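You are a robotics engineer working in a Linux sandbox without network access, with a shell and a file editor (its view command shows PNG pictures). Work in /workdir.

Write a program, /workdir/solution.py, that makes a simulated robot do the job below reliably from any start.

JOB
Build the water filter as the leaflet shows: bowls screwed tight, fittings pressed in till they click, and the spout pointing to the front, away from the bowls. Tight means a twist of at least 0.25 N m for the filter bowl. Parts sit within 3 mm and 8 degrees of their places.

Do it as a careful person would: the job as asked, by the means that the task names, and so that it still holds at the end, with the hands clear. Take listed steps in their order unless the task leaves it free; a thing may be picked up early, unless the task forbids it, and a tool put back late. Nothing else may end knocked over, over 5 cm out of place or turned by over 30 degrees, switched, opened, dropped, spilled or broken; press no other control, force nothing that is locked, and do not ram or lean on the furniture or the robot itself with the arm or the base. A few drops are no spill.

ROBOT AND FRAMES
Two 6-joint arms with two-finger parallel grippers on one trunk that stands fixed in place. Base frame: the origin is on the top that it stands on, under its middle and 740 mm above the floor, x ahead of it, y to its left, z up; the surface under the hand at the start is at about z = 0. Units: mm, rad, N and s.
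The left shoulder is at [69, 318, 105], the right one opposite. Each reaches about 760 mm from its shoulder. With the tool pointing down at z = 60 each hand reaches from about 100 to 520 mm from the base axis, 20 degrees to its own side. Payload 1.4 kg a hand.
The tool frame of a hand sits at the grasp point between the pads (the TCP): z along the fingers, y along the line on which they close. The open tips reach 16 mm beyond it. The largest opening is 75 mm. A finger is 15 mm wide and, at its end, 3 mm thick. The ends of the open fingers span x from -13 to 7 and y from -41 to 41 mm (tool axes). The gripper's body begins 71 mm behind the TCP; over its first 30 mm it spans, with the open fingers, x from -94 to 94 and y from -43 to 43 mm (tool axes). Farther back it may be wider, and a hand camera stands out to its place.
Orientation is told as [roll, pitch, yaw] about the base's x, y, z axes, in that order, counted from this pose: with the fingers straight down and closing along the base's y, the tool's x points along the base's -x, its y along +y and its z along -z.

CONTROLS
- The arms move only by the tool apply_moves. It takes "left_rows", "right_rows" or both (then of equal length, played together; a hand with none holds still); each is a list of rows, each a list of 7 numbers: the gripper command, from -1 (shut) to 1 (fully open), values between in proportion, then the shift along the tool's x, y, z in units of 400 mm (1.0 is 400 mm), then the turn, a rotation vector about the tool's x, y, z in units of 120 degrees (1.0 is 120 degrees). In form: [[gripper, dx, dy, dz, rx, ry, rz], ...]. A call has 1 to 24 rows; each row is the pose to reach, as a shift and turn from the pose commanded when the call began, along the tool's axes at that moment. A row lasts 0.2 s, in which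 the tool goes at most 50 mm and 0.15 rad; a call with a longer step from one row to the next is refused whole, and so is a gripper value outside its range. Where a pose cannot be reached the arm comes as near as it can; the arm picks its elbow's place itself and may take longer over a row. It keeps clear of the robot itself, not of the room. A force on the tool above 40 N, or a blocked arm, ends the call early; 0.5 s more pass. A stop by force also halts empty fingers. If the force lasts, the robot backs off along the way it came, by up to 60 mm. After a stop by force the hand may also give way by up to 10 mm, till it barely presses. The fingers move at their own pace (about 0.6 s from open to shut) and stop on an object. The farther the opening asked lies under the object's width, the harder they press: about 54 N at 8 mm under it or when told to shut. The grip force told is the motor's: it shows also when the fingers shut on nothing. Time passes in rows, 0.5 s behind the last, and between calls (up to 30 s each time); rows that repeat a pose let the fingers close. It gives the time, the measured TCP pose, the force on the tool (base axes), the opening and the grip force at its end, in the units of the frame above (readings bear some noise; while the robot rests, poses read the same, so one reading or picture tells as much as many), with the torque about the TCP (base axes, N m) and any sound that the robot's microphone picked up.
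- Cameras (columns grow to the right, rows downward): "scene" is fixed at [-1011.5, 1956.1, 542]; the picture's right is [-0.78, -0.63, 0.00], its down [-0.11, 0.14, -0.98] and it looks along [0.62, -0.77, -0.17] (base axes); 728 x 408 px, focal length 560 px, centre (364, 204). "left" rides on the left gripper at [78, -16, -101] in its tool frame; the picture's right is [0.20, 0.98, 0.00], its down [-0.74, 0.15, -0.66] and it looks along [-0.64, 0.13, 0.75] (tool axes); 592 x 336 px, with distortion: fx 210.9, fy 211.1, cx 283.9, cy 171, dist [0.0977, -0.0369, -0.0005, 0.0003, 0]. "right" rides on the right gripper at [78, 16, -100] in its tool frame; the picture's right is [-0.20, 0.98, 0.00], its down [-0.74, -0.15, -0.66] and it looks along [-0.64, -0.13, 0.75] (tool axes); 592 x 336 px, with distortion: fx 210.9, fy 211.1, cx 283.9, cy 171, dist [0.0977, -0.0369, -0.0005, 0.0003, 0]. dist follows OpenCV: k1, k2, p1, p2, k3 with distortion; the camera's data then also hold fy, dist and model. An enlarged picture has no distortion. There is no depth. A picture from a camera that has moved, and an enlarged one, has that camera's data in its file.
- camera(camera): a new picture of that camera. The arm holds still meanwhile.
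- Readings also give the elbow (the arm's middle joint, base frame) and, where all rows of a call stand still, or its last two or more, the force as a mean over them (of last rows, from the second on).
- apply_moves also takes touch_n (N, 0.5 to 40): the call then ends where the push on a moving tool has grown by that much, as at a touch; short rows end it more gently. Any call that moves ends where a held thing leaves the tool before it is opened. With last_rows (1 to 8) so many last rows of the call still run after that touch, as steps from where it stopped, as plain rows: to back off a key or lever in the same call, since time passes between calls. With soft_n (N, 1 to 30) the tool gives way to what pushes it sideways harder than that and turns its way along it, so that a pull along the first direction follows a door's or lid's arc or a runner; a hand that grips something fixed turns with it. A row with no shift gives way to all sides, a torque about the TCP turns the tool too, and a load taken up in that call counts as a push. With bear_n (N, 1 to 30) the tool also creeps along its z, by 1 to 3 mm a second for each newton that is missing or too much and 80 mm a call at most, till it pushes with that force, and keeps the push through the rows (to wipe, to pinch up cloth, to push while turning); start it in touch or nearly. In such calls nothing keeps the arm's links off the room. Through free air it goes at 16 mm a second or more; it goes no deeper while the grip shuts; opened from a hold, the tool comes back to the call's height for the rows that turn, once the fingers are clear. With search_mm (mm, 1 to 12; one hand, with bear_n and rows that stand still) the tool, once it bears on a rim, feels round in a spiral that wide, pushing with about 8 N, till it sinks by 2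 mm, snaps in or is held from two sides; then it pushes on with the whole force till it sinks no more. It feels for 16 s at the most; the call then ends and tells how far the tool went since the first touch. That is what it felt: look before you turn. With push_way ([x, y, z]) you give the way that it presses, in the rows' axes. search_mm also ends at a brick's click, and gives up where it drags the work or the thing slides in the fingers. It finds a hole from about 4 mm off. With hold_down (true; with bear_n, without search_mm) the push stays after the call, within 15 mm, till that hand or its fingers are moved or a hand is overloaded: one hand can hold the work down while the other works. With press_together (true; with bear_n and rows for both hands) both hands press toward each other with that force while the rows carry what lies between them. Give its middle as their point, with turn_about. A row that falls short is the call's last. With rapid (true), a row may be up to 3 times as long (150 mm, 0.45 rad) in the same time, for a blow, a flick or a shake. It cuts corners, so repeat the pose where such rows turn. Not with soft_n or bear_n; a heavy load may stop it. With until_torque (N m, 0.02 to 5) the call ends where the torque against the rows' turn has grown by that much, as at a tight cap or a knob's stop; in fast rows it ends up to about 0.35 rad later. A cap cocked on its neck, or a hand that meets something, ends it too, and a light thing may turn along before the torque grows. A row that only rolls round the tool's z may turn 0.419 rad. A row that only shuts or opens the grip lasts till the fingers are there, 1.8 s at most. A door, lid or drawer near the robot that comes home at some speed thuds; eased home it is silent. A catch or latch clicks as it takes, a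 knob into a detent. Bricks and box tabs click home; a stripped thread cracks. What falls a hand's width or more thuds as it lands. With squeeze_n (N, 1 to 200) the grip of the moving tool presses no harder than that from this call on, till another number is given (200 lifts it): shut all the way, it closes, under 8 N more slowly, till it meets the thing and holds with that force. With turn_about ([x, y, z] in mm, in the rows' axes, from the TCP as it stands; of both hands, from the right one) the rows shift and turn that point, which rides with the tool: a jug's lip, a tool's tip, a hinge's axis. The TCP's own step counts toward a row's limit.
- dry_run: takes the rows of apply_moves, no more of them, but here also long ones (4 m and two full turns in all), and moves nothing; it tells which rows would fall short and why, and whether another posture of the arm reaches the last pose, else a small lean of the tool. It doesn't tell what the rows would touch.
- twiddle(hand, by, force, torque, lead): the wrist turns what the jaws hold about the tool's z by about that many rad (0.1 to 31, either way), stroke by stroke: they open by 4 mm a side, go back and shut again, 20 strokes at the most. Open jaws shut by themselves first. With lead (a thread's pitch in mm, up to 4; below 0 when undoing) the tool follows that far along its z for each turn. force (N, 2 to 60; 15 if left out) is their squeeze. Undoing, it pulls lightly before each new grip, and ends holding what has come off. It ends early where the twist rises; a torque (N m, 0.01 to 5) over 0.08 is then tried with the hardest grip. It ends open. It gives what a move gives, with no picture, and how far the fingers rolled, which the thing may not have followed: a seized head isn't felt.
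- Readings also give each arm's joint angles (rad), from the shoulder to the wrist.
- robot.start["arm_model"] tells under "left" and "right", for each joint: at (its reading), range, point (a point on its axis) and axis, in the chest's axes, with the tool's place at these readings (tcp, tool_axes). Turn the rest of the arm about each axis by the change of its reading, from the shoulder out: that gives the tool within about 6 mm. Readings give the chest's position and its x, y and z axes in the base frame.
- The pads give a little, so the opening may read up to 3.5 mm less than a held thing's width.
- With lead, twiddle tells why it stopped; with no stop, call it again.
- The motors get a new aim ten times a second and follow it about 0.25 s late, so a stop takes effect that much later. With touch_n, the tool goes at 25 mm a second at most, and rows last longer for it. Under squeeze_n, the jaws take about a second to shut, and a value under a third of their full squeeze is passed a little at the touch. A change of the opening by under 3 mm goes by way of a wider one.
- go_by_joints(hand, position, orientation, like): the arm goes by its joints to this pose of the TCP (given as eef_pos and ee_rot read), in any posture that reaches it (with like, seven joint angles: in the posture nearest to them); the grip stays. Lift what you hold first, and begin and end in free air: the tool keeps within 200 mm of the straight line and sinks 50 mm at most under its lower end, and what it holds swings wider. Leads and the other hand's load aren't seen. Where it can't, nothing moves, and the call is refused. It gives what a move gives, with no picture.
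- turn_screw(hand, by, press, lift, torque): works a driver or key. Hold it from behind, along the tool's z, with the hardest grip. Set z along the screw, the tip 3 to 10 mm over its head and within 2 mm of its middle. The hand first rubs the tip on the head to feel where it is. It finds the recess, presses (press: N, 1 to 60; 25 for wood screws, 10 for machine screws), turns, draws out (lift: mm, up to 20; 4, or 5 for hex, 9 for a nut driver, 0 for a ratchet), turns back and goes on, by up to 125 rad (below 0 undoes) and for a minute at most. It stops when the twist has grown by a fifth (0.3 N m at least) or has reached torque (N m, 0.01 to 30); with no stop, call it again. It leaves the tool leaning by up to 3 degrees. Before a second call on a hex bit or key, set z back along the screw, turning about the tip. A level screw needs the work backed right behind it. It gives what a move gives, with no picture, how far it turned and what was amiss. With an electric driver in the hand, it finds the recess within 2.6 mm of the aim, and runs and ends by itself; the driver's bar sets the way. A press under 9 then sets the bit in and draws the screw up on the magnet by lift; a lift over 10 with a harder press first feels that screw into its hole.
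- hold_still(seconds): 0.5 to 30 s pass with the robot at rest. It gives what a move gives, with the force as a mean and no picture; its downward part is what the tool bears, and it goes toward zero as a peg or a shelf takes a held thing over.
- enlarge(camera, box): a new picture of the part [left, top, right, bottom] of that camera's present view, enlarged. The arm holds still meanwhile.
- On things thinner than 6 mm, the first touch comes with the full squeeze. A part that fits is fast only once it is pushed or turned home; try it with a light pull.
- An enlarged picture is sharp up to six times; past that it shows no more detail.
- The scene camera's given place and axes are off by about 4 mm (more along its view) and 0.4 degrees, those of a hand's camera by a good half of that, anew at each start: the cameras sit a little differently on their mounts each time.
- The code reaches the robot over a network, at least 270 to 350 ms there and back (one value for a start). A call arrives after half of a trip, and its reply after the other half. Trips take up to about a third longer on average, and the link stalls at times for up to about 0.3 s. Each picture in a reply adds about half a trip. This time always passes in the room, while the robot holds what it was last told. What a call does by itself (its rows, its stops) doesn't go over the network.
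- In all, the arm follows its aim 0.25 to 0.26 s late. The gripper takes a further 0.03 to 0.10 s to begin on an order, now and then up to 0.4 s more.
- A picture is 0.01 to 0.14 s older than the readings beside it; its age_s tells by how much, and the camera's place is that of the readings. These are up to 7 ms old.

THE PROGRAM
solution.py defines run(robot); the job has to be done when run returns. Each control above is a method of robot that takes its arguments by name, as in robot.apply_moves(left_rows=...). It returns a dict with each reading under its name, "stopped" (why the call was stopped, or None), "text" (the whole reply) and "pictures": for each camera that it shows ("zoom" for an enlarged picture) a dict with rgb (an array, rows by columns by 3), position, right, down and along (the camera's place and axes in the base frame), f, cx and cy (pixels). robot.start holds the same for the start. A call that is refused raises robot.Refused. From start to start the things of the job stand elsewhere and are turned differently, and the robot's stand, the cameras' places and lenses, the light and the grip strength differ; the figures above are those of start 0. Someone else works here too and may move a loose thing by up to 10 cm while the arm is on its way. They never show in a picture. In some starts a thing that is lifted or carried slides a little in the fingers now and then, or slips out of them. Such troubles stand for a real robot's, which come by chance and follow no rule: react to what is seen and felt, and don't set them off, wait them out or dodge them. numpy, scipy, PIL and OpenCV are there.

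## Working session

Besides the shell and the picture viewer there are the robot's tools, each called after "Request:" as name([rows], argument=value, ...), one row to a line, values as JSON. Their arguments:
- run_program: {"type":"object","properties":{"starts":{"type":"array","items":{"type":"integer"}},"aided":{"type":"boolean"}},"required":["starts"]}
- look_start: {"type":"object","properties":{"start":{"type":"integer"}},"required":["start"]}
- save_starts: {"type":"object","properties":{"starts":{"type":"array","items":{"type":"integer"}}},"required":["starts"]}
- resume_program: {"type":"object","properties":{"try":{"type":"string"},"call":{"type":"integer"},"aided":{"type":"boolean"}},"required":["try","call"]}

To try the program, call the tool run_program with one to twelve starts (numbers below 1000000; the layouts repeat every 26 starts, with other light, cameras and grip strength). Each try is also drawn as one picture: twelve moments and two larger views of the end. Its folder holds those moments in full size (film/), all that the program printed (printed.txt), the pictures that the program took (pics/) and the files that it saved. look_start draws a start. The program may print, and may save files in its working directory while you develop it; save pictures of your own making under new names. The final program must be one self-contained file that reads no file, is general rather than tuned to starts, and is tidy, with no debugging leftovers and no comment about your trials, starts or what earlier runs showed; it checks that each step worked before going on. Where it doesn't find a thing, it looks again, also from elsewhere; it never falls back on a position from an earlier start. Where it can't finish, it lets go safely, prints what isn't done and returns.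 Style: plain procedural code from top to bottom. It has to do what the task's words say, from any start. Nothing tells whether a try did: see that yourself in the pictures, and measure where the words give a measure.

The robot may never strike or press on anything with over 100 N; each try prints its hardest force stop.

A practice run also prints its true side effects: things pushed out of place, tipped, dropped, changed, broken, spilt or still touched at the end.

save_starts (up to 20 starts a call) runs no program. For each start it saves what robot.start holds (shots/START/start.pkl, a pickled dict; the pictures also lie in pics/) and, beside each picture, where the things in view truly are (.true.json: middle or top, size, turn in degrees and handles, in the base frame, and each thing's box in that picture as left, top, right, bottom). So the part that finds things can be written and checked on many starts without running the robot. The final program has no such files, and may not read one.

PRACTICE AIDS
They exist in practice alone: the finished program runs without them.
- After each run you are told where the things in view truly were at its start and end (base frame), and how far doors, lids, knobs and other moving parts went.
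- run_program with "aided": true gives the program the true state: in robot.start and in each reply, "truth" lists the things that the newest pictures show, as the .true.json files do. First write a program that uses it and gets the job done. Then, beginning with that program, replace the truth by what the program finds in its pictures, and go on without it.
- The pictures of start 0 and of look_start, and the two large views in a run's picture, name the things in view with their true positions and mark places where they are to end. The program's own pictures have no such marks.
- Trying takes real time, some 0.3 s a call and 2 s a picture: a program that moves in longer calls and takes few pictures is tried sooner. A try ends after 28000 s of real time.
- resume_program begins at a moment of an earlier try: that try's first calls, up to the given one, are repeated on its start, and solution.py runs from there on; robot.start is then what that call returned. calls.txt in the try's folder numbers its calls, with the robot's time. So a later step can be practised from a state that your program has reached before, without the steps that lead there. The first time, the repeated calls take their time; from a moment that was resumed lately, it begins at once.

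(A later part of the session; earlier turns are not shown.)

```bash
cd /workdir && cat src/k_screw.py src/z_run.py dev/trace.py dev/m4.py tr.sh rep.py
```

```text
# ---------------------------------------------------------------- screwing a bowl on

PITCH = 3.0
# The reading at which a bowl is tight. It includes up to 0.2 N m of the arm's own friction.
TIGHT = 0.65


def twist(hand, frame):
    """The torque with which the hand turns clockwise about a seat's axis."""
    arm = ARMS[hand]
    return arm["moment"][2] + np.cross((tool_now(hand) - frame)[:3, 3], arm["force"])[2] / 1000


def stroke_range(hand, frame, grip, spin):
    """The least and the greatest spin, on either side of the present one, that the hand has room for."""
    spins = spin + np.arange(-150, 151, 10) * DEG
    obstacles = station_obstacles(hand, ARMS[hand]["held"], frame)
    worth = rate(hand, "bowl", frame @ shift(0, 0, 4) @ about(2, spins) @ grip, 0, obstacles)
    for least in (0.3, 0.15, 0):
        labels = ndimage.label((worth > least) | (spins == spin))[0]
        free = spins[labels == labels[len(spins) // 2]]
        if np.ptp(free) > 1:
            break
    if np.ptp(free) < 0.3:
        raise Trouble("there is no room to turn the bowl")
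    return free[0], free[-1]


def turn_bowl(hand, frame, grip, start, end, step, force=0, **options):
    """Turns the hand about a bowl's axis, bearing down with a force. Gives the spin that it has reached."""
    spins = np.linspace(start, end, int(abs(end - start) / step + 0.99) + 1)[1:]
    path = reachable(hand, frame @ about(2, spins) @ grip)
    down = jacobian(hand, path[len(path) // 2], frame[:3, 3]).T @ [0, 0, -force, 0, 0, 0]
    try:
        follow(hand, path, down, learn=0, **options)
    except Trouble:
        if not options or not is_holding(hand):
            raise
        return start + spin_of(inv(frame @ about(2, start)) @ tool_now(hand) @ inv(grip))
    return end


def screw_on(hand, frame):
    """Screws the held bowl down, stroke by stroke, till it is tight."""
    now = inv(frame) @ load_pose(hand)
    height, spin = now[2, 3], spin_of(now)
    grip = inv(frame @ shift(0, 0, height) @ about(2, spin)) @ tool_now(hand)
    ARMS[hand]["held"]["in_hand"] = inv(grip)
    low, high = stroke_range(hand, frame, grip, spin)
    turned = 0.0
    while turned < 28:
        above = max(min(height, 9.5) - PITCH * turned / (2 * np.pi), 0)
        level = frame @ shift(0, 0, above)
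        if spin < low + 0.15:
            set_opening(hand, FULL_OPENING - 2)
            renew_order(hand)
            follow(hand, reachable(hand, level @ about(2, np.linspace(spin, high, 18)[1:]) @ grip))
            settle(hand, level @ about(2, high) @ grip, (0, 0, 6), (3, 3, 5), tries=3)
            set_opening(hand, 0)
            spin = high
        if not is_holding(hand):
            raise Trouble("the bowl has left the fingers")
        start = spin
        step = 0.1 if turned + spin - low < 14 else 0.05 if turned + spin - low < 18 else 0.03
        spin = turn_bowl(hand, level, grip, spin, low, step, 2.5 if turned < 3 else 0, until_torque=0.3)
        for _ in range(6 if spin != low or twist(hand, frame) > 0.33 else 0):
            if twist(hand, frame) < TIGHT and spin > low - 0.1:
                spin = turn_bowl(hand, level, grip, spin, spin - 0.04, 0.04)
        if twist(hand, frame) >= TIGHT:
            return
        turned += max(start - spin, 0.2)
    raise Trouble("the bowl doesn't get tight")


# ---------------------------------------------------------------- the job

MOVES_PER_STEP = 10
HELD_TRIES = 2


def begin(robot):
    """Takes stock of the arms and raises both from the table."""
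    WORLD.update(robot=robot, base=None, base_moved=False, fitted=[], loose=[], sightings=[], doubted=[],
                 last_spot=None, clutter=None, clicked=False, variety=0, shunned=[],
                 fixtures=[block(shift(300, 100, 0), (400, 700, 145)), block(shift(700, 100, 0), (130, 700, 300))])
    for hand in SIDE:
        ARMS[hand] = {"error": np.zeros(len(ERROR_SPREAD)), "play": np.zeros(6), "way": np.zeros(6),
                      "sag": np.zeros(6), "grip": 1.0, "held": None, "lost": True,
                      "lens": robot.start["pictures"][hand]}
    take_readings(robot.start)
    for hand, arm in ARMS.items():
        arm["order"] = arm["read"].copy()
        arm["mount"] = inv(tool_now(hand)) @ camera_pose(arm["lens"])
    for hand in SIDE:
        tool, heading = tool_now(hand), about(2, ARMS[hand]["read"][0])
        lean = heading @ about(1, -28 * DEG) @ inv(heading)
        glide(hand, pose((lean @ tool)[:3, :3], tool[:3, 3] + [0, 0, 95]), 25)
        renew_order(hand)


def survey():
    """Looks over the whole table with both hands."""
    seen, views = np.zeros(len(TABLE)), []
    for hand in SIDE:
        park(other_hand(hand))
        views += survey_arm(hand, seen)
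    if WORLD["base"] is None:
        raise Trouble("the filter base wasn't found")
    take_stock(views)


def find_base():
    """Finds the base anew after it has been moved."""
    views = look_around(WORLD["base"][:3, 3], 150, 3)
    guesses = [WORLD["base"]] + [on_table(found["pose"]) for found in map(sight_base, views) if found]
    best = {"score": 0.0}
    for frame in guesses + [WORLD["base"] @ about(2, turn * DEG) for turn in (-7, 7, -14, 14)]:
        for reach in (7, 3):
            result = fit(views, assembly(), frame, (8, 8, 3, 0.01, 0.01, 0.06), reach)
            frame = result["pose"]
        best = max(best, result, key=lambda result: result["score"])
    if best["score"] < 0.3:
        raise Trouble("the filter base wasn't found")
    WORLD.update(base=on_table(best["pose"]), base_moved=False)


def look_for(kind, colour):
    """Looks for whatever has gone missing near where it was last, and for the wanted part everywhere."""
    spot, WORLD["last_spot"] = WORLD["last_spot"], None
    if spot is not None and missing_parts():
        find_parts(chart(look_around(spot, 110, 4), spot[:2] - 180, spot[:2] + 180), 0.06, True)
    if not any((part["kind"], part["colour"]) == (kind, colour) for part in WORLD["loose"]):
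        survey()


def holder():
    return next((hand for hand, arm in ARMS.items() if arm["held"]), None)


def put_aside(hand):
    """Lays the held part down where that is easiest as it is held."""
    held = ARMS[hand]["held"]
    kind, stations = held["kind"], free_stations(held)
    spins = about(2, np.zeros(1) if kind == "spout" else SPINS)
    worth = [rate(hand, kind, station @ spins @ inv(held["in_hand"]), 25, station_obstacles(hand, held, station)).max()
             for station in stations]
    lay_down(hand, stations[np.argmax(worth)] if any(worth) else held["pose"])


def check_seated(hand, part, seat):
    """Looks whether a part that was let go sits in its place. For a part that clicked or got tight it is
    enough that the pictures show nothing else."""
    kind, expected = part["kind"], WORLD["base"] @ seat
    views = [take_view(hand), take_view(hand, extent(kind, expected, 12))]
    for again in (False, True):
        views = look_around(middle_of(kind, expected), 50, 2) if again else views
        frame = measure_seat(views, seat, part_rods(kind, expected))
        result = best_fit(views, kind, frame @ shift(0, 0, np.array([0, 4, 8])), (1.5, 1.5, 3, 0.03, 0.03, 0.05),
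                          2.5, base_obstacles())
        off = inv(frame) @ result["pose"]
        in_place = (np.linalg.norm(off[:3, 3]) < 2.8 and off[2, 2] > np.cos(6 * DEG)
                    and (kind != "spout" or abs(spin_of(off)) < 6 * DEG))
        if result["score"] > 0.33 and in_place:
            return
    if result["score"] > 0.45:
        part["pose"] = result["pose"]
        raise Trouble(f"the {kind} doesn't sit right")
    if kind in ("ring", "cartridge") and not (in_place and result["score"] > 0.2):
        forget(part)
        raise Trouble(f"the {kind} isn't in its place")


def work_on(kind, colour, seat):
    """Makes one move towards a step. Tells whether the step is done."""
    if WORLD["base_moved"]:
        find_base()
    hand, started = holder(), False
    if hand is None:
        look_for(kind, colour)
        plan = plan_step(kind, colour, seat)
        hand, part = plan["hand"], plan["part"]
        park(other_hand(hand))
        take(hand, part, plan["grasp"])
        started = plan["station"] is None and kind != "ring" and is_started(part["pose"], kind, seat)
        if not started:
            lift(hand)
        if plan["station"] is not None:
            lay_down(hand, plan["station"])
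            return False
    held = ARMS[hand]["held"]
    if (held["kind"], held["colour"]) != (kind, colour) or held["tries"] >= HELD_TRIES:
        put_aside(hand)
        return False

    WORLD["clicked"] = False
    if started:
        frame = look_at_work(hand, seat)
    else:
        bring_over(hand, release_pose(kind, seat), RISE[kind])
        if kind == "bowl":
            line_up(hand, seat, CARTRIDGE_TOP - seat[2, 3])
        frame = line_up(hand, seat, ENTRY[kind])
    if kind == "ring":
        lower(hand, frame, RING_DROP)
    elif kind == "cartridge":
        push(hand, lower(hand, frame, 0), frame[:3, 3], 3)
    elif kind == "bowl":
        screw_on(hand, frame)
    else:
        click_in(hand, seat, frame)
    part = let_go(hand, frame)
    check_seated(hand, part, seat)
    forget(part)
    WORLD["fitted"].append({"kind": kind, "seat": seat})
    return True


def recover(seat):
    """After a trouble: notes what the hands still hold, and draws them clear of the work."""
    for hand, arm in ARMS.items():
        held = arm["held"]
        if held and not is_holding(hand):
            WORLD["last_spot"] = middle_of(held["kind"], load_pose(hand))
            arm["held"] = held = None
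        if held is None:
            if clearance(hand, joints_now(hand), arm["width"], thing_obstacles())[0] < 15:
                withdraw(hand, tool_now(hand) @ shift(0, 0, -BACK_OFF))
        elif is_started(load_pose(hand), held["kind"], seat) and (held["kind"] == "bowl" or WORLD["clicked"]):
            let_go(hand, load_pose(hand))
        else:
            held["tries"] += 1
            rise = RISE[held["kind"]] + 5 - offset_from(hand, WORLD["base"] @ seat)[2]
            withdraw(hand, shift(0, 0, max(rise, 0)) @ tool_now(hand))


def attempt(action, *arguments):
    """Runs an action and gives its result; if it meets a trouble, tells of it and gives None."""
    try:
        return action(*arguments)
    except (Trouble, WORLD["robot"].Refused) as trouble:
        print(f"trouble: {trouble}")
        return None


def do_step(name, kind, colour, seat):
    """Works on a step till it is done, varying the way after a trouble. Tells whether it is done."""
    WORLD["variety"] = 0
    for _ in range(MOVES_PER_STEP):
        done = attempt(work_on, kind, colour, seat)
        if done:
            print(f"{name}: in place")
            return True
        if done is None:
            WORLD["variety"] += 0.05
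            attempt(recover, seat)
    return False


def leave():
    """Puts down what is still held and raises the hands clear."""
    for _ in range(3):
        if holder():
            attempt(put_aside, holder())
    for hand in SIDE:
        attempt(park, hand)


def run(robot):
    attempt(begin, robot)
    for _ in range(3):
        if WORLD["clutter"] is None:
            attempt(survey)
    for step in STEPS if WORLD["clutter"] is not None else ():
        if not do_step(*step):
            break
    leave()
    left = [step[0] for step in STEPS[len(WORLD["fitted"]):]]
    print("not done: " + ", ".join(left) if left else "the water filter is built")
import pickle,time,json,glob,os,sys,functools,traceback,resource
np.set_printoptions(precision=1,suppress=True,linewidth=170)
_T=[None];_N=[0];_LAST={};_QUIET=[False]
def log(*a):
    if _T[0] is None: _T[0]=open('trace.txt','w')
    _print(*a,file=_T[0],flush=True)
_print=print
def print(*a): log('PRINT',*a);_print(f"[{_N[0]}]",*a) if not str(a[0]).endswith('in place') or 'trouble' in str(a[0]) else None
def six(f): return (to_six(f)/[1,1,1,DEG,DEG,DEG]).round(1).tolist()
def slim(v): return {k:(cv2.imencode('.jpg',x,[1,97])[1] if k=='rgb' else x) for k,x in v.items() if k not in('smooth','open','grey')}
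class Proxy:
    def __init__(s,r): s.r=r;s.start=r.start;s.Refused=r.Refused
    def __getattr__(s,name):
        def call(**k):
            out=getattr(s.r,name)(**k);_N[0]+=1;_LAST.update({k:v for k,v in out.items() if k!='pictures'})
            h=[x for x in SIDE if x+'_rows' in k or k.get('hand')==x]
            if name=='dry_run': log(f"  #{_N[0]} dry",out['text'][:200].replace('\n',' '))
            elif h:
                h=h[0];extra=[l for l in out['text'].splitlines() if not l.startswith(('left_','right_','chest','time')) and 'joints allow' not in l]
                log(f"  #{_N[0]} t={out['time']:.0f} {name[:5]} {h[0]} n={len(k.get(h+'_rows',[]))} p={out[h+'_eef_pos']} F={out[h+'_force']} M={out[h+'_moment']} w={out[h+'_width']} g={out[h+'_gripper_force']}",*extra)
            else: log(f"  #{_N[0]} {name} {k}")
            return out
        return call
def _world(): return {k:v for k,v in WORLD.items() if k not in('robot','sightings','views')}
def checkpoint(tag=''):
    w=_world();w['sightings']=WORLD['sightings']
    pickle.dump(dict(world=w,arms=ARMS,n=_N[0],rng=RANDOM.bit_generator.state),open(f'state_{_N[0]}.pkl','wb'))
    log('CHECKPOINT',_N[0],tag,'cpu %.0f'%time.process_time(),'mem',resource.getrusage(0).ru_maxrss//1000,time.strftime('%H:%M:%S'))
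def restore(path,robot):
    d=pickle.load(open(path,'rb'));ARMS.update(d['arms']);WORLD.update(d['world'],robot=robot);_N[0]=d['n'];RANDOM.bit_generator.state=d['rng']
    take_readings(robot.start)
def overlay(view,shape,frame,img=None,scale=1,colour=(255,255,0)):
    cam=view_camera(view)
    img=cv2.resize(view['rgb'],None,fx=scale,fy=scale,interpolation=cv2.INTER_CUBIC) if img is None else img
    p,_=outline(shape,place(inv(frame),cam[:3,3]),view['f'])
    loc=place(inv(cam)@frame,p)
    for u,v in (to_pixels(view,loc[loc[:,2]>10])+0.5)*scale-0.5:
        if abs(u)<5000 and abs(v)<5000: cv2.circle(img,(int(u*16),int(v*16)),8,colour,-1,cv2.LINE_AA,4)
    return img
_fit=fit;_BEST={}
def fit(views,shape,guess,*a,**k):
    r=_fit(views,shape,guess,*a,**k)
    if not _QUIET[0]:
        log(f"    fit {len(views)}v {len(shape)}b s={r['score']:.2f} n={r['count']} d={six(inv(guess)@r['pose'])}")
        v=views[-1]
        if 'n' in v:
            for n in [n for n in _BEST if n<v['n']-3]: del _BEST[n]
            b=_BEST.setdefault(v['n'],{})
            if r['score']>b.get(len(shape),(0,0,-1))[2]: b[len(shape)]=(shape,r['pose'],r['score'])
            pickle.dump(b,open(f"views/f{v['n']}.pkl",'wb'))
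    return r
_take_view=take_view
def take_view(*a,**k):
    v=_take_view(*a,**k);v['n']=_N[0];os.makedirs('views',exist_ok=True)
    w=_world();w.pop('clutter')
    pickle.dump(dict(view=slim(v),arms={h:{k:x for k,x in a.items() if k!='lens'} for h,a in ARMS.items()},world=w),open(f'views/v{_N[0]}.pkl','wb'))
    return v
def traced(f,quiet=False):
    @functools.wraps(f)
    def g(*a,**k):
        log(f.__name__,*[x if isinstance(x,(str,int,float)) else x.get('kind') for x in a if isinstance(x,(str,int,float,dict))])
        q=_QUIET[0];_QUIET[0]=q or quiet
        try: return f(*a,**k)
        finally: _QUIET[0]=q
    return g
for _n in 'take lift look_at_part bring_over let_go travel settle push measure_load line_up lay_down put_aside screw_on recover look_around find_base check_seated withdraw'.split(): globals()[_n]=traced(globals()[_n])
for _n in 'survey find_parts'.split(): globals()[_n]=traced(globals()[_n],True)
def after(name,show):
    f=globals()[name]
    def g(*a,**k):
        r=f(*a,**k);log(*show(r,*a));return r
    globals()[name]=g
def _loose(): return ' '.join('%s/%s(%d,%d,%d|%d)%.2f'%(p['kind'][:4],p['colour'][:3],*middle_of(p['kind'],p['pose']),np.arccos(np.clip(p['pose'][2,2],-1,1))/DEG,p.get('worth',0)) for p in WORLD['loose'])
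after('find_parts',lambda r,*a:('LOOSE',_loose(),'BASE',six(WORLD['base'])))
after('plan_step',lambda p,*a:('PLAN',a[0],a[1],p['part']['kind'],'%.2f'%p['worth'],p['hand'],'lean %.0f'%(np.arccos(-p['grasp'][2,2])/DEG),'z %.0f'%p['grasp'][2,3],'from',p['part']['pose'][:3,3],'station',None if p['station'] is None else six(p['station'])))
after('look_at_work',lambda f,hand,seat:('AT',six(inv(f)@load_pose(hand)),'seat off',six(inv(WORLD['base']@seat)@f)[:3]))
after('enter',lambda r,hand,m:('ENTER',r,offset_from(hand,m)))
after('stroke_range',lambda r,hand,f,g,s:('RANGE',(np.array(r)-s)/DEG))
after('turn_bowl',lambda r,hand,f,g,a,b,*st:('TURN %.2f of %.2f twist %.2f'%(a-r,a-b,twist(hand,f)),offset_from(hand,f),'z %.1f'%f[2,3]))
after('best_fit',lambda r,v,kind,g,*a:('BEST',kind,'%.2f'%r['score'],r['count'],six(inv(g[0])@r['pose'])))
_send=send
def send(hand,*a,**k):
    try: return _send(hand,*a,**k)
    finally:
        e=(ARMS[hand]['order']-ARMS[hand]['read'])/DEG
        if np.abs(e).max()>2.8: log('LAG',e.round().astype(int).tolist())
_work_on=work_on
def work_on(kind,colour,seat):
    checkpoint(kind+' '+colour)
    return _work_on(kind,colour,seat)
_run=run
def guarded(f,*a):
    try: f(*a)
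    except Exception: _print(traceback.format_exc()[-700:]);log(traceback.format_exc())
    log('END t=',_LAST.get('time'),'cpu %.0f'%time.process_time(),time.strftime('%H:%M:%S'))
def run(robot): guarded(_run,Proxy(robot))
def quick(robot,run,steps):
    """Skips the survey: takes calibration and places from the first checkpoint of an earlier run."""
    path=min(glob.glob(f'/workdir/runs/{run}/state_*.pkl'),key=lambda f:int(f.split('_')[-1][:-4]))
    d=pickle.load(open(path,'rb'));begin(robot)
    for h in SIDE: ARMS[h]['error']=d['arms'][h]['error']
    for h in SIDE: park(h)
    WORLD.update({k:d['world'][k] for k in('base','loose','fixtures','clutter')})
    STEPS[:]=[STEPS[k] for k in steps]+[s for k,s in enumerate(STEPS) if k not in steps]
    for step in STEPS[:len(steps)]:
        if not do_step(*step): break
    leave()
def go_on(path,robot):
    restore(path,Proxy(robot))
    for step in STEPS[len(WORLD['fitted']):]:
        if not do_step(*step): break
    leave()
_push=push
FORCES=[7,5,4]
def push(hand,goal,point,force): _push(hand,goal,point,FORCES.pop(0))
def job(robot):
    quick(robot,'025_start14',[6,7,8])
def run(robot): guarded(job,Proxy(robot))
#!/bin/bash
# tr.sh run from to [full]
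f=$(ls -d runs/$1*/trace.txt|head -1)
awk -v a=${2:-0} -v b=${3:-99999} '/^  #/{n=substr($1,2)+0} n>=a && n<=b' $f | if [ -z "$4" ]; then grep -v "^    fit\|^  #.* \(enlarge\|camera\)\|^  #[0-9]* t=.*g=[0-9.-]*$\|^travel\|^measure_\|^look_at_part\|^settle\|^withdraw\|^push\|^let_go\|^find_parts"; else grep -v "enlarge\|camera\|^measure_"; fi | cut -c1-${W:-230} | sed -e 's/ M=\[[^]]*\]//' -e 's/apply //' -e 's/ g=[0-9.-]*//' -e 's/ t=[0-9]*//' -e 's/, /,/g' -e 's/ cpu.*//' -e 's/\.0\([],]\)/\1/g' -e 's/; the commanded.*//'
def edit(p,*pairs):
    s=open(p).read()
    for a,b in zip(pairs[::2],pairs[1::2]):
        assert s.count(a)==1,(s.count(a),a)
        s=s.replace(a,b)
    open(p,'w').write(s)
```

```bash
cd /workdir && cat t18.py D.py vw.py; grep -h "heard" runs/031*/trace.txt | sed -e 's/.*heard/heard/' | sort | uniq -c | sort -rn | head -20
```

```text
from D import *
# all in-hand views: first-fit against best of swings
def in_hand_views(run,kinds):
    lines=open(f'runs/{run}/trace.txt').read().splitlines();n=0
    for l in lines:
        if l.startswith('  #'): n=int(l.split()[0][1:])
        if l.startswith('measure_load'):
            v=load_view(run,n);h=v['hand']
            if ARMS[h]['held'] and ARMS[h]['held']['kind'] in kinds: yield n,v,h,ARMS[h]['held']
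if __name__=='__main__':
  for run in sorted(glob.glob('runs/031_*')):
    run=run[5:];o=[]
    for n,v,h,held in in_hand_views(run,sys.argv[1:]):
        kind=held['kind'];tool=view_camera(v)@inv(camera_mount(h));res=[]
        for swing in (0,.15,-.15,.3,-.3):
            ih=about(1,swing)@centred(held['in_hand'])
            for reach in (3,1.2):
                r=fit([v],moved(ih,SHAPES[kind]),tool,(2,1,2,.015,.06,.015),reach);ih=inv(tool)@r['pose']@ih
            res.append((r['score'],np.arctan2(ih[0,2],-ih[2,2])/DEG,ih[:3,3]))
        b=max(res,key=lambda r:r[0])
        o.append('%d:%s %.2f/%.0f'%(n,kind[:2],*res[0][:2])+(' -> %.2f/%.0f d%.1f'%(*b[:2],np.linalg.norm(b[2]-res[0][2])) if np.linalg.norm(b[2]-res[0][2])>1 else ''))
    print(run,' | '.join(o),flush=True)
import glob as _g
for _f in sorted(_g.glob('/workdir/src/*.py'))+['/workdir/dev/common.py']:
    exec(compile(open(_f).read(),_f,'exec'))
# vw.py run n1 n2 ... : overlays of the best fits
from D import *
run=sys.argv[1];imgs=[]
for n in sys.argv[2:]:
    v=load_view(run,n);img=v['rgb'].copy();f=glob.glob(f'/workdir/runs/{run}*/views/f{n}.pkl')
    if f:
        for c,(sh,fr,s) in zip([(255,255,0),(0,255,255),(0,255,0)],pickle.load(open(f[0],'rb')).values()): img=overlay(v,sh,fr,img,colour=c)
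    cv2.putText(img,n,(5,20),0,0.7,(255,0,255),2);imgs.append(img)
save_grid('tmp/v.png',imgs,2 if len(imgs)<=6 else 3)
     39 heard: snap
      1 heard: snap stops so far: 1, the hardest at 40 N
      1 heard: pop
```

```bash
cd /workdir && ls runs | tail -14; for r in runs/031*; do echo $r $(grep END $r/trace.txt) $(grep -c PRINT.trouble $r/trace.txt); grep -h "PRINT trouble" $r/trace.txt | cut -c1-170 | sort | uniq -c; done
```

```text
028_start14
029_start14
030_start1
030_start3
031_start10
031_start15
031_start18
031_start21
031_start24
031_start29
031_start30
031_start38
031_start51
031_start8
runs/031_start10 END t= 1459.5 cpu 84 19:26:27 0
runs/031_start15 END t= 1456.0 cpu 79 19:29:03 0
runs/031_start18 END t= 1499.8 cpu 90 19:29:28 0
runs/031_start21 END t= 1436.4 cpu 74 19:24:30 0
runs/031_start24 END t= 1482.7 cpu 69 19:26:20 0
runs/031_start29 END t= 2041.6 cpu 215 19:48:15 12
      1 PRINT trouble: the fingers don't get round the knob
      1 PRINT trouble: the fingers don't get round the spout
      1 PRINT trouble: the knob isn't where it was seen
      1 PRINT trouble: the left arm ended short of its goal: left hand out of reach, approached as far as the arm can: row 2 (row 2: the arm would meet the robot's body; short by
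      1 PRINT trouble: the left arm ended short of its goal: left hand out of reach, approached as far as the arm can: row 3 (row 3: the arm would meet the robot's body; short by
      2 PRINT trouble: the left arm ended short of its goal: left hand out of reach, approached as far as the arm can: row 4 (row 4: the arm would meet the robot's body; short by
      1 PRINT trouble: the left arm ended short of its goal: left hand out of reach, approached as far as the arm can: row 6 (row 6: the arm would meet the robot's body; short by
      1 PRINT trouble: the right arm ended short of its goal: right hand out of reach, approached as far as the arm can: row 1 (row 1: the arm would meet the robot's body; short 
      1 PRINT trouble: the right arm ended short of its goal: right hand out of reach, approached as far as the arm can: row 3 (row 3: the arm would meet the robot's body; short 
      1 PRINT trouble: the right arm ended short of its goal: right hand out of reach, approached as far as the arm can: row 4 (row 4: the arm would meet the robot's body; short 
      1 PRINT trouble: the spout can't be placed as it is held
runs/031_start30 END t= 1634.7 cpu 145 19:35:29 1
      1 PRINT trouble: the bowl isn't where it was seen
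runs/031_start38 END t= 1771.6 cpu 110 19:38:45 4
      2 PRINT trouble: no clear way for the right arm
      1 PRINT trouble: the base isn't where it was seen
      1 PRINT trouble: the right arm ended short of its goal: right hand out of reach, approached as far as the arm can: row 21 (row 21: the arm would meet the other arm; short b
runs/031_start51 END t= 1579.8 cpu 103 19:29:37 0
runs/031_start8 END t= 1525.6 cpu 97 19:31:10 0
```

```bash
cd /workdir && grep -n "PRINT\|PLAN\|CHECKPOINT\|LOOSE" runs/031_start29/trace.txt | cut -c1-260 | head -70
```

```text
112:LOOSE bowl/blu(291,-129,52|0)0.34 bowl/blu(442,-73,51|0)0.29 bowl/blu(366,-160,52|0)0.27 cart/whi(267,365,43|0)0.21 cart/bla(438,262,42|0)0.24 cart/ora(93,121,42|0)0.40 ring/red(187,315,21|1)0.41 ring/red(186,227,20|0)0.35 ring/red(186,141,23|0)0.35 knob/b
113:CHECKPOINT 82 nipple orange cpu 39 mem 244 18:29:56
114:PLAN nipple orange nipple 0.74 left lean 13 z 41 from [117.9  49.9   0. ] station None
176:PRINT hose nipple: in place
177:CHECKPOINT 107 knob blue cpu 41 mem 244 18:32:30
178:PLAN knob blue knob 0.82 left lean 20 z 28 from [125.9   3.2   0.2] station None
237:PRINT blue knob: in place
238:CHECKPOINT 130 knob red cpu 43 mem 244 18:33:57
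239:PLAN knob red knob 0.38 right lean 28 z 32 from [ 32.7 159.3  -0.5] station None
260:PRINT trouble: the right arm ended short of its goal: right hand out of reach, approached as far as the arm can: row 4 (row 4: the arm would meet the robot's body; short by 5.0 mm and 0.0 rad)
265:CHECKPOINT 140 knob red cpu 45 mem 244 18:34:38
266:PLAN knob red knob 0.35 right lean 35 z 32 from [ 33.1 159.1   2.4] station None
352:PRINT trouble: the knob isn't where it was seen
354:CHECKPOINT 145 knob red cpu 47 mem 244 18:34:57
374:LOOSE bowl/blu(291,-129,52|0)0.34 bowl/blu(442,-73,51|0)0.29 bowl/blu(366,-160,52|0)0.27 cart/whi(267,365,43|0)0.21 cart/bla(438,262,42|0)0.24 cart/ora(93,121,42|0)0.40 ring/red(187,315,21|1)0.41 ring/red(186,227,20|0)0.35 ring/red(186,141,23|0)0.35 spou/c
375:PLAN knob red knob 0.16 left lean 88 z 25 from [-40.4 230.   14.1] station [214.1, 469.0, 13.0, -110.4, 29.6, 110.4]
462:PRINT trouble: the left arm ended short of its goal: left hand out of reach, approached as far as the arm can: row 2 (row 2: the arm would meet the robot's body; short by 5.0 mm and 0.0 rad)
466:CHECKPOINT 164 knob red cpu 54 mem 244 18:36:40
467:PLAN knob red knob 0.15 left lean 95 z 24 from [-41.4 231.   16.2] station [341.0, 460.9, 13.0, -90.7, 52.4, 90.7]
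535:PRINT trouble: the left arm ended short of its goal: left hand out of reach, approached as far as the arm can: row 4 (row 4: the arm would meet the robot's body; short by 3.0 mm and 0.0 rad)
539:CHECKPOINT 171 knob red cpu 59 mem 244 18:37:03
540:PLAN knob red knob 0.03 left lean 95 z 24 from [-40.4 230.7  16.1] station [206.0, 460.9, 13.0, -90.7, 52.4, 90.7]
608:PRINT trouble: the left arm ended short of its goal: left hand out of reach, approached as far as the arm can: row 4 (row 4: the arm would meet the robot's body; short by 10.0 mm and 0.017 rad)
612:CHECKPOINT 178 knob red cpu 64 mem 244 18:37:33
613:PLAN knob red knob 0.03 right lean 55 z 26 from [-40.4 231.   16.1] station None
650:PRINT trouble: the fingers don't get round the knob
654:CHECKPOINT 197 knob red cpu 68 mem 244 18:38:46
655:PLAN knob red knob 0.02 left lean 95 z 24 from [-41.  230.8  15.9] station [319.0, 499.1, 13.0, 46.7, 80.9, -46.7]
727:PRINT trouble: the left arm ended short of its goal: left hand out of reach, approached as far as the arm can: row 3 (row 3: the arm would meet the robot's body; short by 9.0 mm and 0.0 rad)
731:CHECKPOINT 207 knob red cpu 73 mem 244 18:39:41
732:PLAN knob red knob 0.02 right lean 47 z 29 from [-41.1 230.9  15.9] station None
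774:PRINT trouble: the right arm ended short of its goal: right hand out of reach, approached as far as the arm can: row 3 (row 3: the arm would meet the robot's body; short by 9.0 mm and 0.017 rad)
778:PRINT trouble: the right arm ended short of its goal: right hand out of reach, approached as far as the arm can: row 1 (row 1: the arm would meet the robot's body; short by 12.0 mm and 0.017 rad)
779:CHECKPOINT 229 knob red cpu 78 mem 244 18:41:14
816:PRINT red knob: in place
817:CHECKPOINT 244 ring red cpu 78 mem 244 18:42:17
818:PLAN ring red ring 0.66 left lean 13 z 13 from [186.2 141.4  20.9] station None
961:PRINT seal ring 1: in place
962:CHECKPOINT 271 ring red cpu 85 mem 244 18:44:26
963:PLAN ring red ring 0.62 left lean 13 z 13 from [186.8 227.9  17.9] station None
1102:PRINT seal ring 2: in place
1103:CHECKPOINT 295 ring red cpu 91 mem 244 18:46:10
1104:PLAN ring red ring 0.58 left lean 13 z 13 from [187.6 315.1  19.6] station None
1217:PRINT seal ring 3: in place
1218:CHECKPOINT 317 cartridge white cpu 98 mem 244 18:48:04
1219:PLAN cartridge white cartridge 0.82 left lean 20 z 66 from [267.5 365.4   0.7] station None
1369:PRINT sediment cartridge: in place
1370:CHECKPOINT 347 cartridge black cpu 106 mem 244 18:50:25
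1371:PLAN cartridge black cartridge 0.81 left lean 20 z 66 from [438.4 263.4  -0.4] station None
1430:PRINT carbon cartridge: in place
1431:CHECKPOINT 370 cartridge orange cpu 108 mem 244 18:51:59
1432:PLAN cartridge orange cartridge 0.80 right lean 28 z 66 from [ 92.6 121.6  -0. ] station None
1494:PRINT ceramic cartridge: in place
1495:CHECKPOINT 395 bowl blue cpu 110 mem 244 18:53:52
1496:PLAN bowl blue bowl 0.54 left lean 50 z 75 from [443.  -73.4  -1.9] station None
1719:PRINT bowl 1: in place
1720:CHECKPOINT 502 bowl blue cpu 119 mem 244 19:08:30
1721:PLAN bowl blue bowl 0.42 right lean 50 z 89 from [ 291.2 -129.1   -0.9] station None
1984:PRINT bowl 2: in place
1985:CHECKPOINT 603 bowl blue cpu 132 mem 244 19:21:51
1986:PLAN bowl blue bowl 0.56 right lean 50 z 75 from [ 366.4 -160.9   -1.1] station None
2235:PRINT bowl 3: in place
2236:CHECKPOINT 706 spout chrome cpu 147 mem 244 19:36:29
2237:PLAN spout chrome spout 0.19 right lean 70 z 62 from [ 247.3 -141.8   15.5] station [292.0, -34.9, 35.7, 0.0, 0.0, -25.8]
2298:PRINT trouble: the fingers don't get round the spout
2302:CHECKPOINT 719 spout chrome cpu 157 mem 244 19:37:44
2303:PLAN spout chrome spout 0.16 left lean 70 z 62 from [ 250.8 -141.6   16.7] station [292.0, -34.9, 35.7, 0.0, 0.0, -10.8]
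2360:PRINT trouble: the left arm ended short of its goal: left hand out of reach, approached as far as the arm can: row 6 (row 6: the arm would meet the robot's body; short by 3.0 mm and 0.0 rad)
2365:CHECKPOINT 732 spout chrome cpu 166 mem 244 19:38:56
2366:PLAN spout chrome spout 0.03 right lean 70 z 62 from [ 250.7 -141.7   14.9] station [292.0, -34.9, 35.7, 0.0, 0.0, -25.8]
```

```bash
cd /workdir && ./tr.sh 031_start29 130 146 full | grep -v "^    fit" | cut -c1-260; echo ......; ./tr.sh 031_start29 706 900 | cut -c1-260 | head -120
```

```text
BEST knob 0.66 284 [-0.2,0.2,0.1,-0.5,0.4,-0]
PRINT blue knob: in place
CHECKPOINT 130 knob red
PLAN knob red knob 0.38 right lean 28 z 32 from [ 32.7 159.3  -0.5] station None
travel left
  #131 go_by l n=0 p=[255.2,152.5,124.2] F=[0.2,1.7,-4.3] w=42.6
  #132 l n=19 p=[270.8,563.2,372.3] F=[0.6,-2.7,-5] w=42.6
take right knob
travel right 43
  #133 r n=24 p=[169.6,110.6,298.9] F=[0.8,0.2,1.2] w=42.9
  #134 r n=2 p=[133.8,122.5,290.4] F=[0.9,-0.2,0.6] w=42.9
  #135 r n=10 p=[-6.9,153.6,97.1] F=[2.1,-4.6,-1.9] w=42.9
look_at_part right knob 5
BEST knob 0.71 211 [1.1,0.3,3.2,-0.2,0.2,0.1]
  #137 r n=5 p=[12.5,159.6,70.3] F=[-0.7,-0.2,2.6] w=42.9
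look_at_part right knob 2
BEST knob 0.74 218 [-0.7,-0.6,-0.3,0,0.2,-0.5]
  #139 r n=6 p=[22.8,166.1,49.1] F=[-1.3,0.4,1.3] w=42.9 right hand out of reach,approached as far as the arm can: row 4 (row 4: the arm would meet the robot's body; short by 5.0 mm a
PRINT trouble: the right arm ended short of its goal: right hand out of reach,approached as far as the arm can: row 4 (row 4: the arm would meet the robot's body; short by 5.0 mm and 0.0 rad)
recover
withdraw right
  #140 r n=8 p=[0.8,149.9,93] F=[0.3,0.1,-2.9] w=42.9
LAG [1,-3,-3,2,-1,-2]
CHECKPOINT 140 knob red
PLAN knob red knob 0.35 right lean 35 z 32 from [ 33.1 159.1   2.4] station None
take right knob
travel right 43
  #141 go_by r n=0 p=[-5.8,151.1,107] F=[1.3,-1.3,-2.5] w=42.9
  #142 r n=9 p=[5.1,133.7,106.3] F=[-2.6,4.7,1.4] w=42.9
look_at_part right knob 5
BEST knob 0.56 199 [1.2,0.2,1.7,1.2,-0.2,-0.3]
BEST knob 0.45 195 [-5,4.6,-7.8,-1.1,-0.6,-0.2]
  #144 r n=6 p=[15,148.9,76.1] F=[-1,1,3.1] w=42.9
look_at_part right knob 2
BEST knob 0.10 218 [-1.2,-1.8,-0.1,-0.3,-0.3,-0.1]
BEST knob 0.06 197 [2.3,-3.1,0.8,0.4,0.2,-0.1]
PRINT trouble: the knob isn't where it was seen
recover
CHECKPOINT 145 knob red
look_around 110 4
travel right
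  #146 r n=8 p=[60.6,149.3,199] F=[-0.9,4,0.4] w=42.9
......
BEST bowl 0.69 435 [0.2,-0.2,-0.1,-0.1,0.1,-0]
PRINT bowl 3: in place
CHECKPOINT 706 spout chrome
PLAN spout chrome spout 0.19 right lean 70 z 62 from [ 247.3 -141.8   15.5] station [292,-34.9,35.7,0,0,-25.8]
take right spout
BEST spout 0.58 236 [-0.7,0.6,-3.1,2.2,2.4,0]
BEST spout 0.53 260 [-0.3,0.5,-0.3,-0.1,-0,1]
LAG [-1,1,2,-3,1,1]
LAG [-1,2,2,-3,0,0]
LAG [-1,2,2,-4,0,0]
LAG [-1,2,2,-4,0,0]
LAG [-1,2,3,-4,-1,0]
PRINT trouble: the fingers don't get round the spout
recover
CHECKPOINT 719 spout chrome
PLAN spout chrome spout 0.16 left lean 70 z 62 from [ 250.8 -141.6   16.7] station [292,-34.9,35.7,0,0,-10.8]
take left spout
BEST spout 0.50 246 [2.2,-0.1,0,-0,-0.1,-1]
BEST spout 0.47 289 [-0.4,0,0.3,0.3,0.2,0.5]
  #731 l n=7 p=[190.1,-153.2,25.2] F=[-3,1.8,8.8] w=28.7 left hand out of reach,approached as far as the arm can: row 6 (row 6: the arm would meet the robot's body; short by 3.0 mm an
PRINT trouble: the left arm ended short of its goal: left hand out of reach,approached as far as the arm can: row 6 (row 6: the arm would meet the robot's body; short by 3.0 mm and 0.0 rad)
recover
LAG [-2,-4,-2,2,1,1]
CHECKPOINT 732 spout chrome
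PLAN spout chrome spout 0.03 right lean 70 z 62 from [ 250.7 -141.7   14.9] station [292,-34.9,35.7,0,0,-25.8]
take right spout
BEST spout 0.57 228 [-1.7,-4.3,2.5,0,-0,-1.1]
BEST spout 0.54 261 [-0.4,-0.1,-0.1,-0.1,-0.1,1.7]
LAG [-1,1,2,-3,0,1]
LAG [-1,2,2,-4,0,0]
LAG [-1,2,3,-4,0,0]
LAG [-1,2,3,-4,0,0]
LAG [-1,2,3,-4,0,1]
lift right
lay_down right
bring_over right 25
PRINT trouble: the spout can't be placed as it is held
recover
CHECKPOINT 753 spout chrome
put_aside right
lay_down right
bring_over right 25
CHECKPOINT 762 spout chrome
PLAN spout chrome spout 0.31 right lean 63 z 63 from [ 410. -150.   15.] station [292,-34.9,35.7,0,0,4.2]
take right spout
BEST spout 0.51 238 [-0.8,0.3,-1.5,0.2,1.3,0.7]
BEST spout 0.57 258 [0.1,0.9,0.6,-0,-0.6,0.3]
LAG [-1,2,1,-3,1,1]
  #771 r n=4 p=[349.7,-146.7,23] F=[2,1,0.6] w=18.0 stops so far: 1,the hardest at 40 N stopped in row 1 (right hand): the force on the tool passed its limit at 40 N (the readings
  #772 r n=4 p=[349.6,-146.5,23.2] F=[-0.1,1.3,0.8] w=10.4 stops so far: 1,the hardest at 40 N
lift right
  #773 r n=6 p=[349,-149.1,45.1] F=[-0.3,1.3,-3.1] w=10.4 stops so far: 1,the hardest at 40 N
lay_down right
bring_over right 25
  #775 go_by r n=0 p=[350,-148.2,46.6] F=[-1.4,0.9,-2.8] w=10.4 stops so far: 1,the hardest at 40 N
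  #776 r n=3 p=[355.1,-146.9,91.6] F=[-0.2,0.4,-4] w=10.4 stops so far: 1,the hardest at 40 N
  #777 r n=24 p=[301.9,-59.9,135.1] F=[1.4,-3.4,-0.4] w=10.4 stops so far: 1,the hardest at 40 N
  #778 r n=5 p=[278.7,-23.8,152.1] F=[1.1,-3.5,-0.5] w=10.4 stops so far: 1,the hardest at 40 N
  #779 r n=5 p=[277.7,-25.1,129.1] F=[-0.4,0.1,1.7] w=10.4 stops so far: 1,the hardest at 40 N
line_up right 12
  #780 r n=3 p=[277,-27.2,121.7] F=[0.5,0,1.5] w=10.4 stops so far: 1,the hardest at 40 N
AT [1.2,0.2,17.5,0.7,-0,0.1] seat off [-1.4,0,0.6]
  #783 r n=7 p=[276.2,-27.1,120.8] F=[0.5,0,1.5] w=10.4 stops so far: 1,the hardest at 40 N
  #784 r n=8 p=[276.4,-25.5,105.8] F=[1.6,-3.7,1] w=10.4 stops so far: 1,the hardest at 40 N
ENTER True [  0.6  -0.5 -10.2]
  #785 r n=4 p=[276.7,-26.4,107.4] F=[-1.6,4.6,-0.8] w=10.4 stops so far: 1,the hardest at 40 N
  #786 r n=1 p=[276.6,-26.3,107.1] F=[-0.3,-0.7,-0.4] w=10.4 stops so far: 1,the hardest at 40 N
  #787 r n=4 p=[276.6,-26.2,107.2] F=[0.9,-1.4,-0.8] w=28.4 stops so far: 1,the hardest at 40 N
  #788 r n=8 p=[219.3,-20.8,139] F=[3.2,-4,-0.4] w=28.4 stops so far: 1,the hardest at 40 N
CHECKPOINT 788 spout chrome
PLAN spout chrome spout 0.99 right lean 35 z 96 from [292.  -34.9  35.7] station None
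take right spout
  #789 go_by r n=0 p=[219.5,-20.7,138.3] F=[3.6,-4,-0.9] w=28.4 stops so far: 1,the hardest at 40 N
  #790 r n=20 p=[287.2,18.9,234.4] F=[-0.8,0.6,-2.7] w=28.4 stops so far: 1,the hardest at 40 N
  #791 r n=7 p=[298.8,-70.9,187.2] F=[2.6,2.6,3.1] w=28.4 stops so far: 1,the hardest at 40 N
BEST spout 0.45 195 [0.9,0.1,0.1,1.2,0.5,-5.8]
  #793 r n=5 p=[291.9,-50,161.7] F=[3.5,1.4,1.5] w=28.4 stops so far: 1,the hardest at 40 N
BEST spout 0.67 263 [0.7,-0.6,1.7,1.4,-0.7,4.8]
  #795 r n=6 p=[293.7,-36.4,137.5] F=[0.8,-1.3,1.8] w=28.4 stops so far: 1,the hardest at 40 N
  #796 r n=7 p=[291.8,-32.3,137.9] F=[-0.4,-1.3,2.8] w=28.4 stops so far: 1,the hardest at 40 N
  #797 r n=7 p=[292.6,-34.7,137] F=[0.3,-1.5,2] w=28.4 stops so far: 1,the hardest at 40 N
  #798 r n=4 p=[291.9,-34.1,136.5] F=[0,-1.9,1.9] w=10.7 stops so far: 1,the hardest at 40 N
lift right
  #799 r n=6 p=[291,-36.4,163.2] F=[-3.5,-2.6,-3.8] w=10.7 stops so far: 1,the hardest at 40 N
bring_over right 20
  #801 r n=2 p=[292.5,-35,184.6] F=[-4,-2.8,-3] w=10.7 stops so far: 1,the hardest at 40 N
  #802 r n=19 p=[283.6,-27.1,165.6] F=[1.1,-0.1,1.6] w=10.7 stops so far: 1,the hardest at 40 N
line_up right 12
  #803 r n=3 p=[284.2,-27.8,160.1] F=[2.2,2.6,2.5] w=10.7 stops so far: 1,the hardest at 40 N
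AT [-1.2,0.5,20.3,0.1,-0.1,0.3] seat off [1,-0,1]
  #806 r n=7 p=[282,-29.2,155.8] F=[2,2.6,1.9] w=10.7 stops so far: 1,the hardest at 40 N
  #807 r n=7 p=[282.8,-29,156.1] F=[3,3.8,2.5] w=10.7 stops so far: 1,the hardest at 40 N
  #808 r n=8 p=[283.6,-28,148.7] F=[-2.5,-3.3,3.4] w=10.7 stops so far: 1,the hardest at 40 N
  #809 r n=3 p=[284.2,-28.1,148.5] F=[-3.1,-4.4,5.4] w=10.7 stops so far: 1,the hardest at 40 N
  #810 r n=3 p=[284.5,-27.9,148.2] F=[-3.8,-3.2,8.6] w=10.7 stops so far: 1,the hardest at 40 N
LAG [0,3,1,-1,-1,0]
ENTER False [-0.8 -0.4 -3.5]
  #811 r n=5 p=[285.3,-28.5,155.4] F=[-0.8,-3.5,-3.7] w=10.7 stops so far: 1,the hardest at 40 N
  #812 r n=3 p=[285.4,-31,160.2] F=[-0.8,0.7,-3.3] w=10.7 stops so far: 1,the hardest at 40 N
AT [0.3,-0.8,20.2,-0,0.1,-0.4] seat off [1,0.1,1.2]
  #815 r n=7 p=[285.4,-29.7,158.2] F=[2.3,3.8,2.5] w=10.7 stops so far: 1,the hardest at 40 N
  #816 r n=7 p=[283.7,-29.7,157.4] F=[2,3.3,2.2] w=10.7 stops so far: 1,the hardest at 40 N
  #817 r n=8 p=[283.9,-28.5,148.8] F=[-2.1,-4.1,2.4] w=10.7 stops so far: 1,the hardest at 40 N
  #818 r n=3 p=[286.4,-29.7,148.1] F=[-2.3,-3.5,-1] w=10.7 stops so far: 1,the hardest at 40 N
  #819 r n=3 p=[288.5,-26.8,138.4] F=[-0.9,-1.4,0.3] w=10.7 stops so far: 1,the hardest at 40 N
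ENTER True [  0.1   1.3 -13.3]
  #820 r n=5 p=[288.1,-30.1,140.2] F=[1.2,4.6,1.9] w=10.7 stops so far: 1,the hardest at 40 N
  #821 r n=4 p=[287.4,-29.6,136.9] F=[2,4.6,4.3] w=10.7 heard: snap stops so far: 1,the hardest at 40 N
  #822 r n=1 p=[288.3,-29.9,137.4] F=[-0.4,0.5,0.3] w=10.7 stops so far: 1,the hardest at 40 N
  #823 r n=4 p=[288.2,-29.7,137.4] F=[-1.1,-0.5,-0.1] w=28.7 stops so far: 1,the hardest at 40 N
  #824 r n=8 p=[248.6,-32.4,191.7] F=[1.6,-0.2,-2.9] w=28.7 stops so far: 1,the hardest at 40 N
check_seated right spout
BEST spout 0.64 337 [-0.1,1.8,-2.3,-0.4,0.3,-0.7]
look_around 50 2
  #827 go_by r n=0 p=[248.2,-32.2,192.8] F=[1.8,-1.1,-2.8] w=28.7 stops so far: 1,the hardest at 40 N
  #828 r n=2 p=[250.9,-31.7,213] F=[-2,-3.1,-3.6] w=28.7 stops so far: 1,the hardest at 40 N
  #829 r n=17 p=[317,-34.7,258.6] F=[2.5,2.8,2.1] w=28.7 stops so far: 1,the hardest at 40 N
  #831 r n=24 p=[396.7,-53.9,232.3] F=[-2.8,-4.1,-3] w=28.7 stops so far: 1,the hardest at 40 N
  #832 r n=8 p=[416.8,-39.2,241.5] F=[-3.1,-4.3,-3.8] w=28.7 stops so far: 1,the hardest at 40 N
BEST spout 0.51 263 [0.8,-0.4,-1.1,-0.4,-0.3,-0.5]
```

```bash
cd /workdir && python3 vw.py 031_start29 136 138 143 145 && ls runs/031_start29 | head -50 | tr '\n' ' '
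```

```text
calls.txt film film.png pics printed.txt solution.py state_107.pkl state_130.pkl state_140.pkl state_145.pkl state_164.pkl state_171.pkl state_178.pkl state_197.pkl state_207.pkl state_229.pkl state_244.pkl state_271.pkl state_295.pkl state_317.pkl state_347.pkl state_370.pkl state_395.pkl state_502.pkl state_603.pkl state_706.pkl state_719.pkl state_732.pkl state_753.pkl state_762.pkl state_788.pkl state_82.pkl trace.txt views 
```

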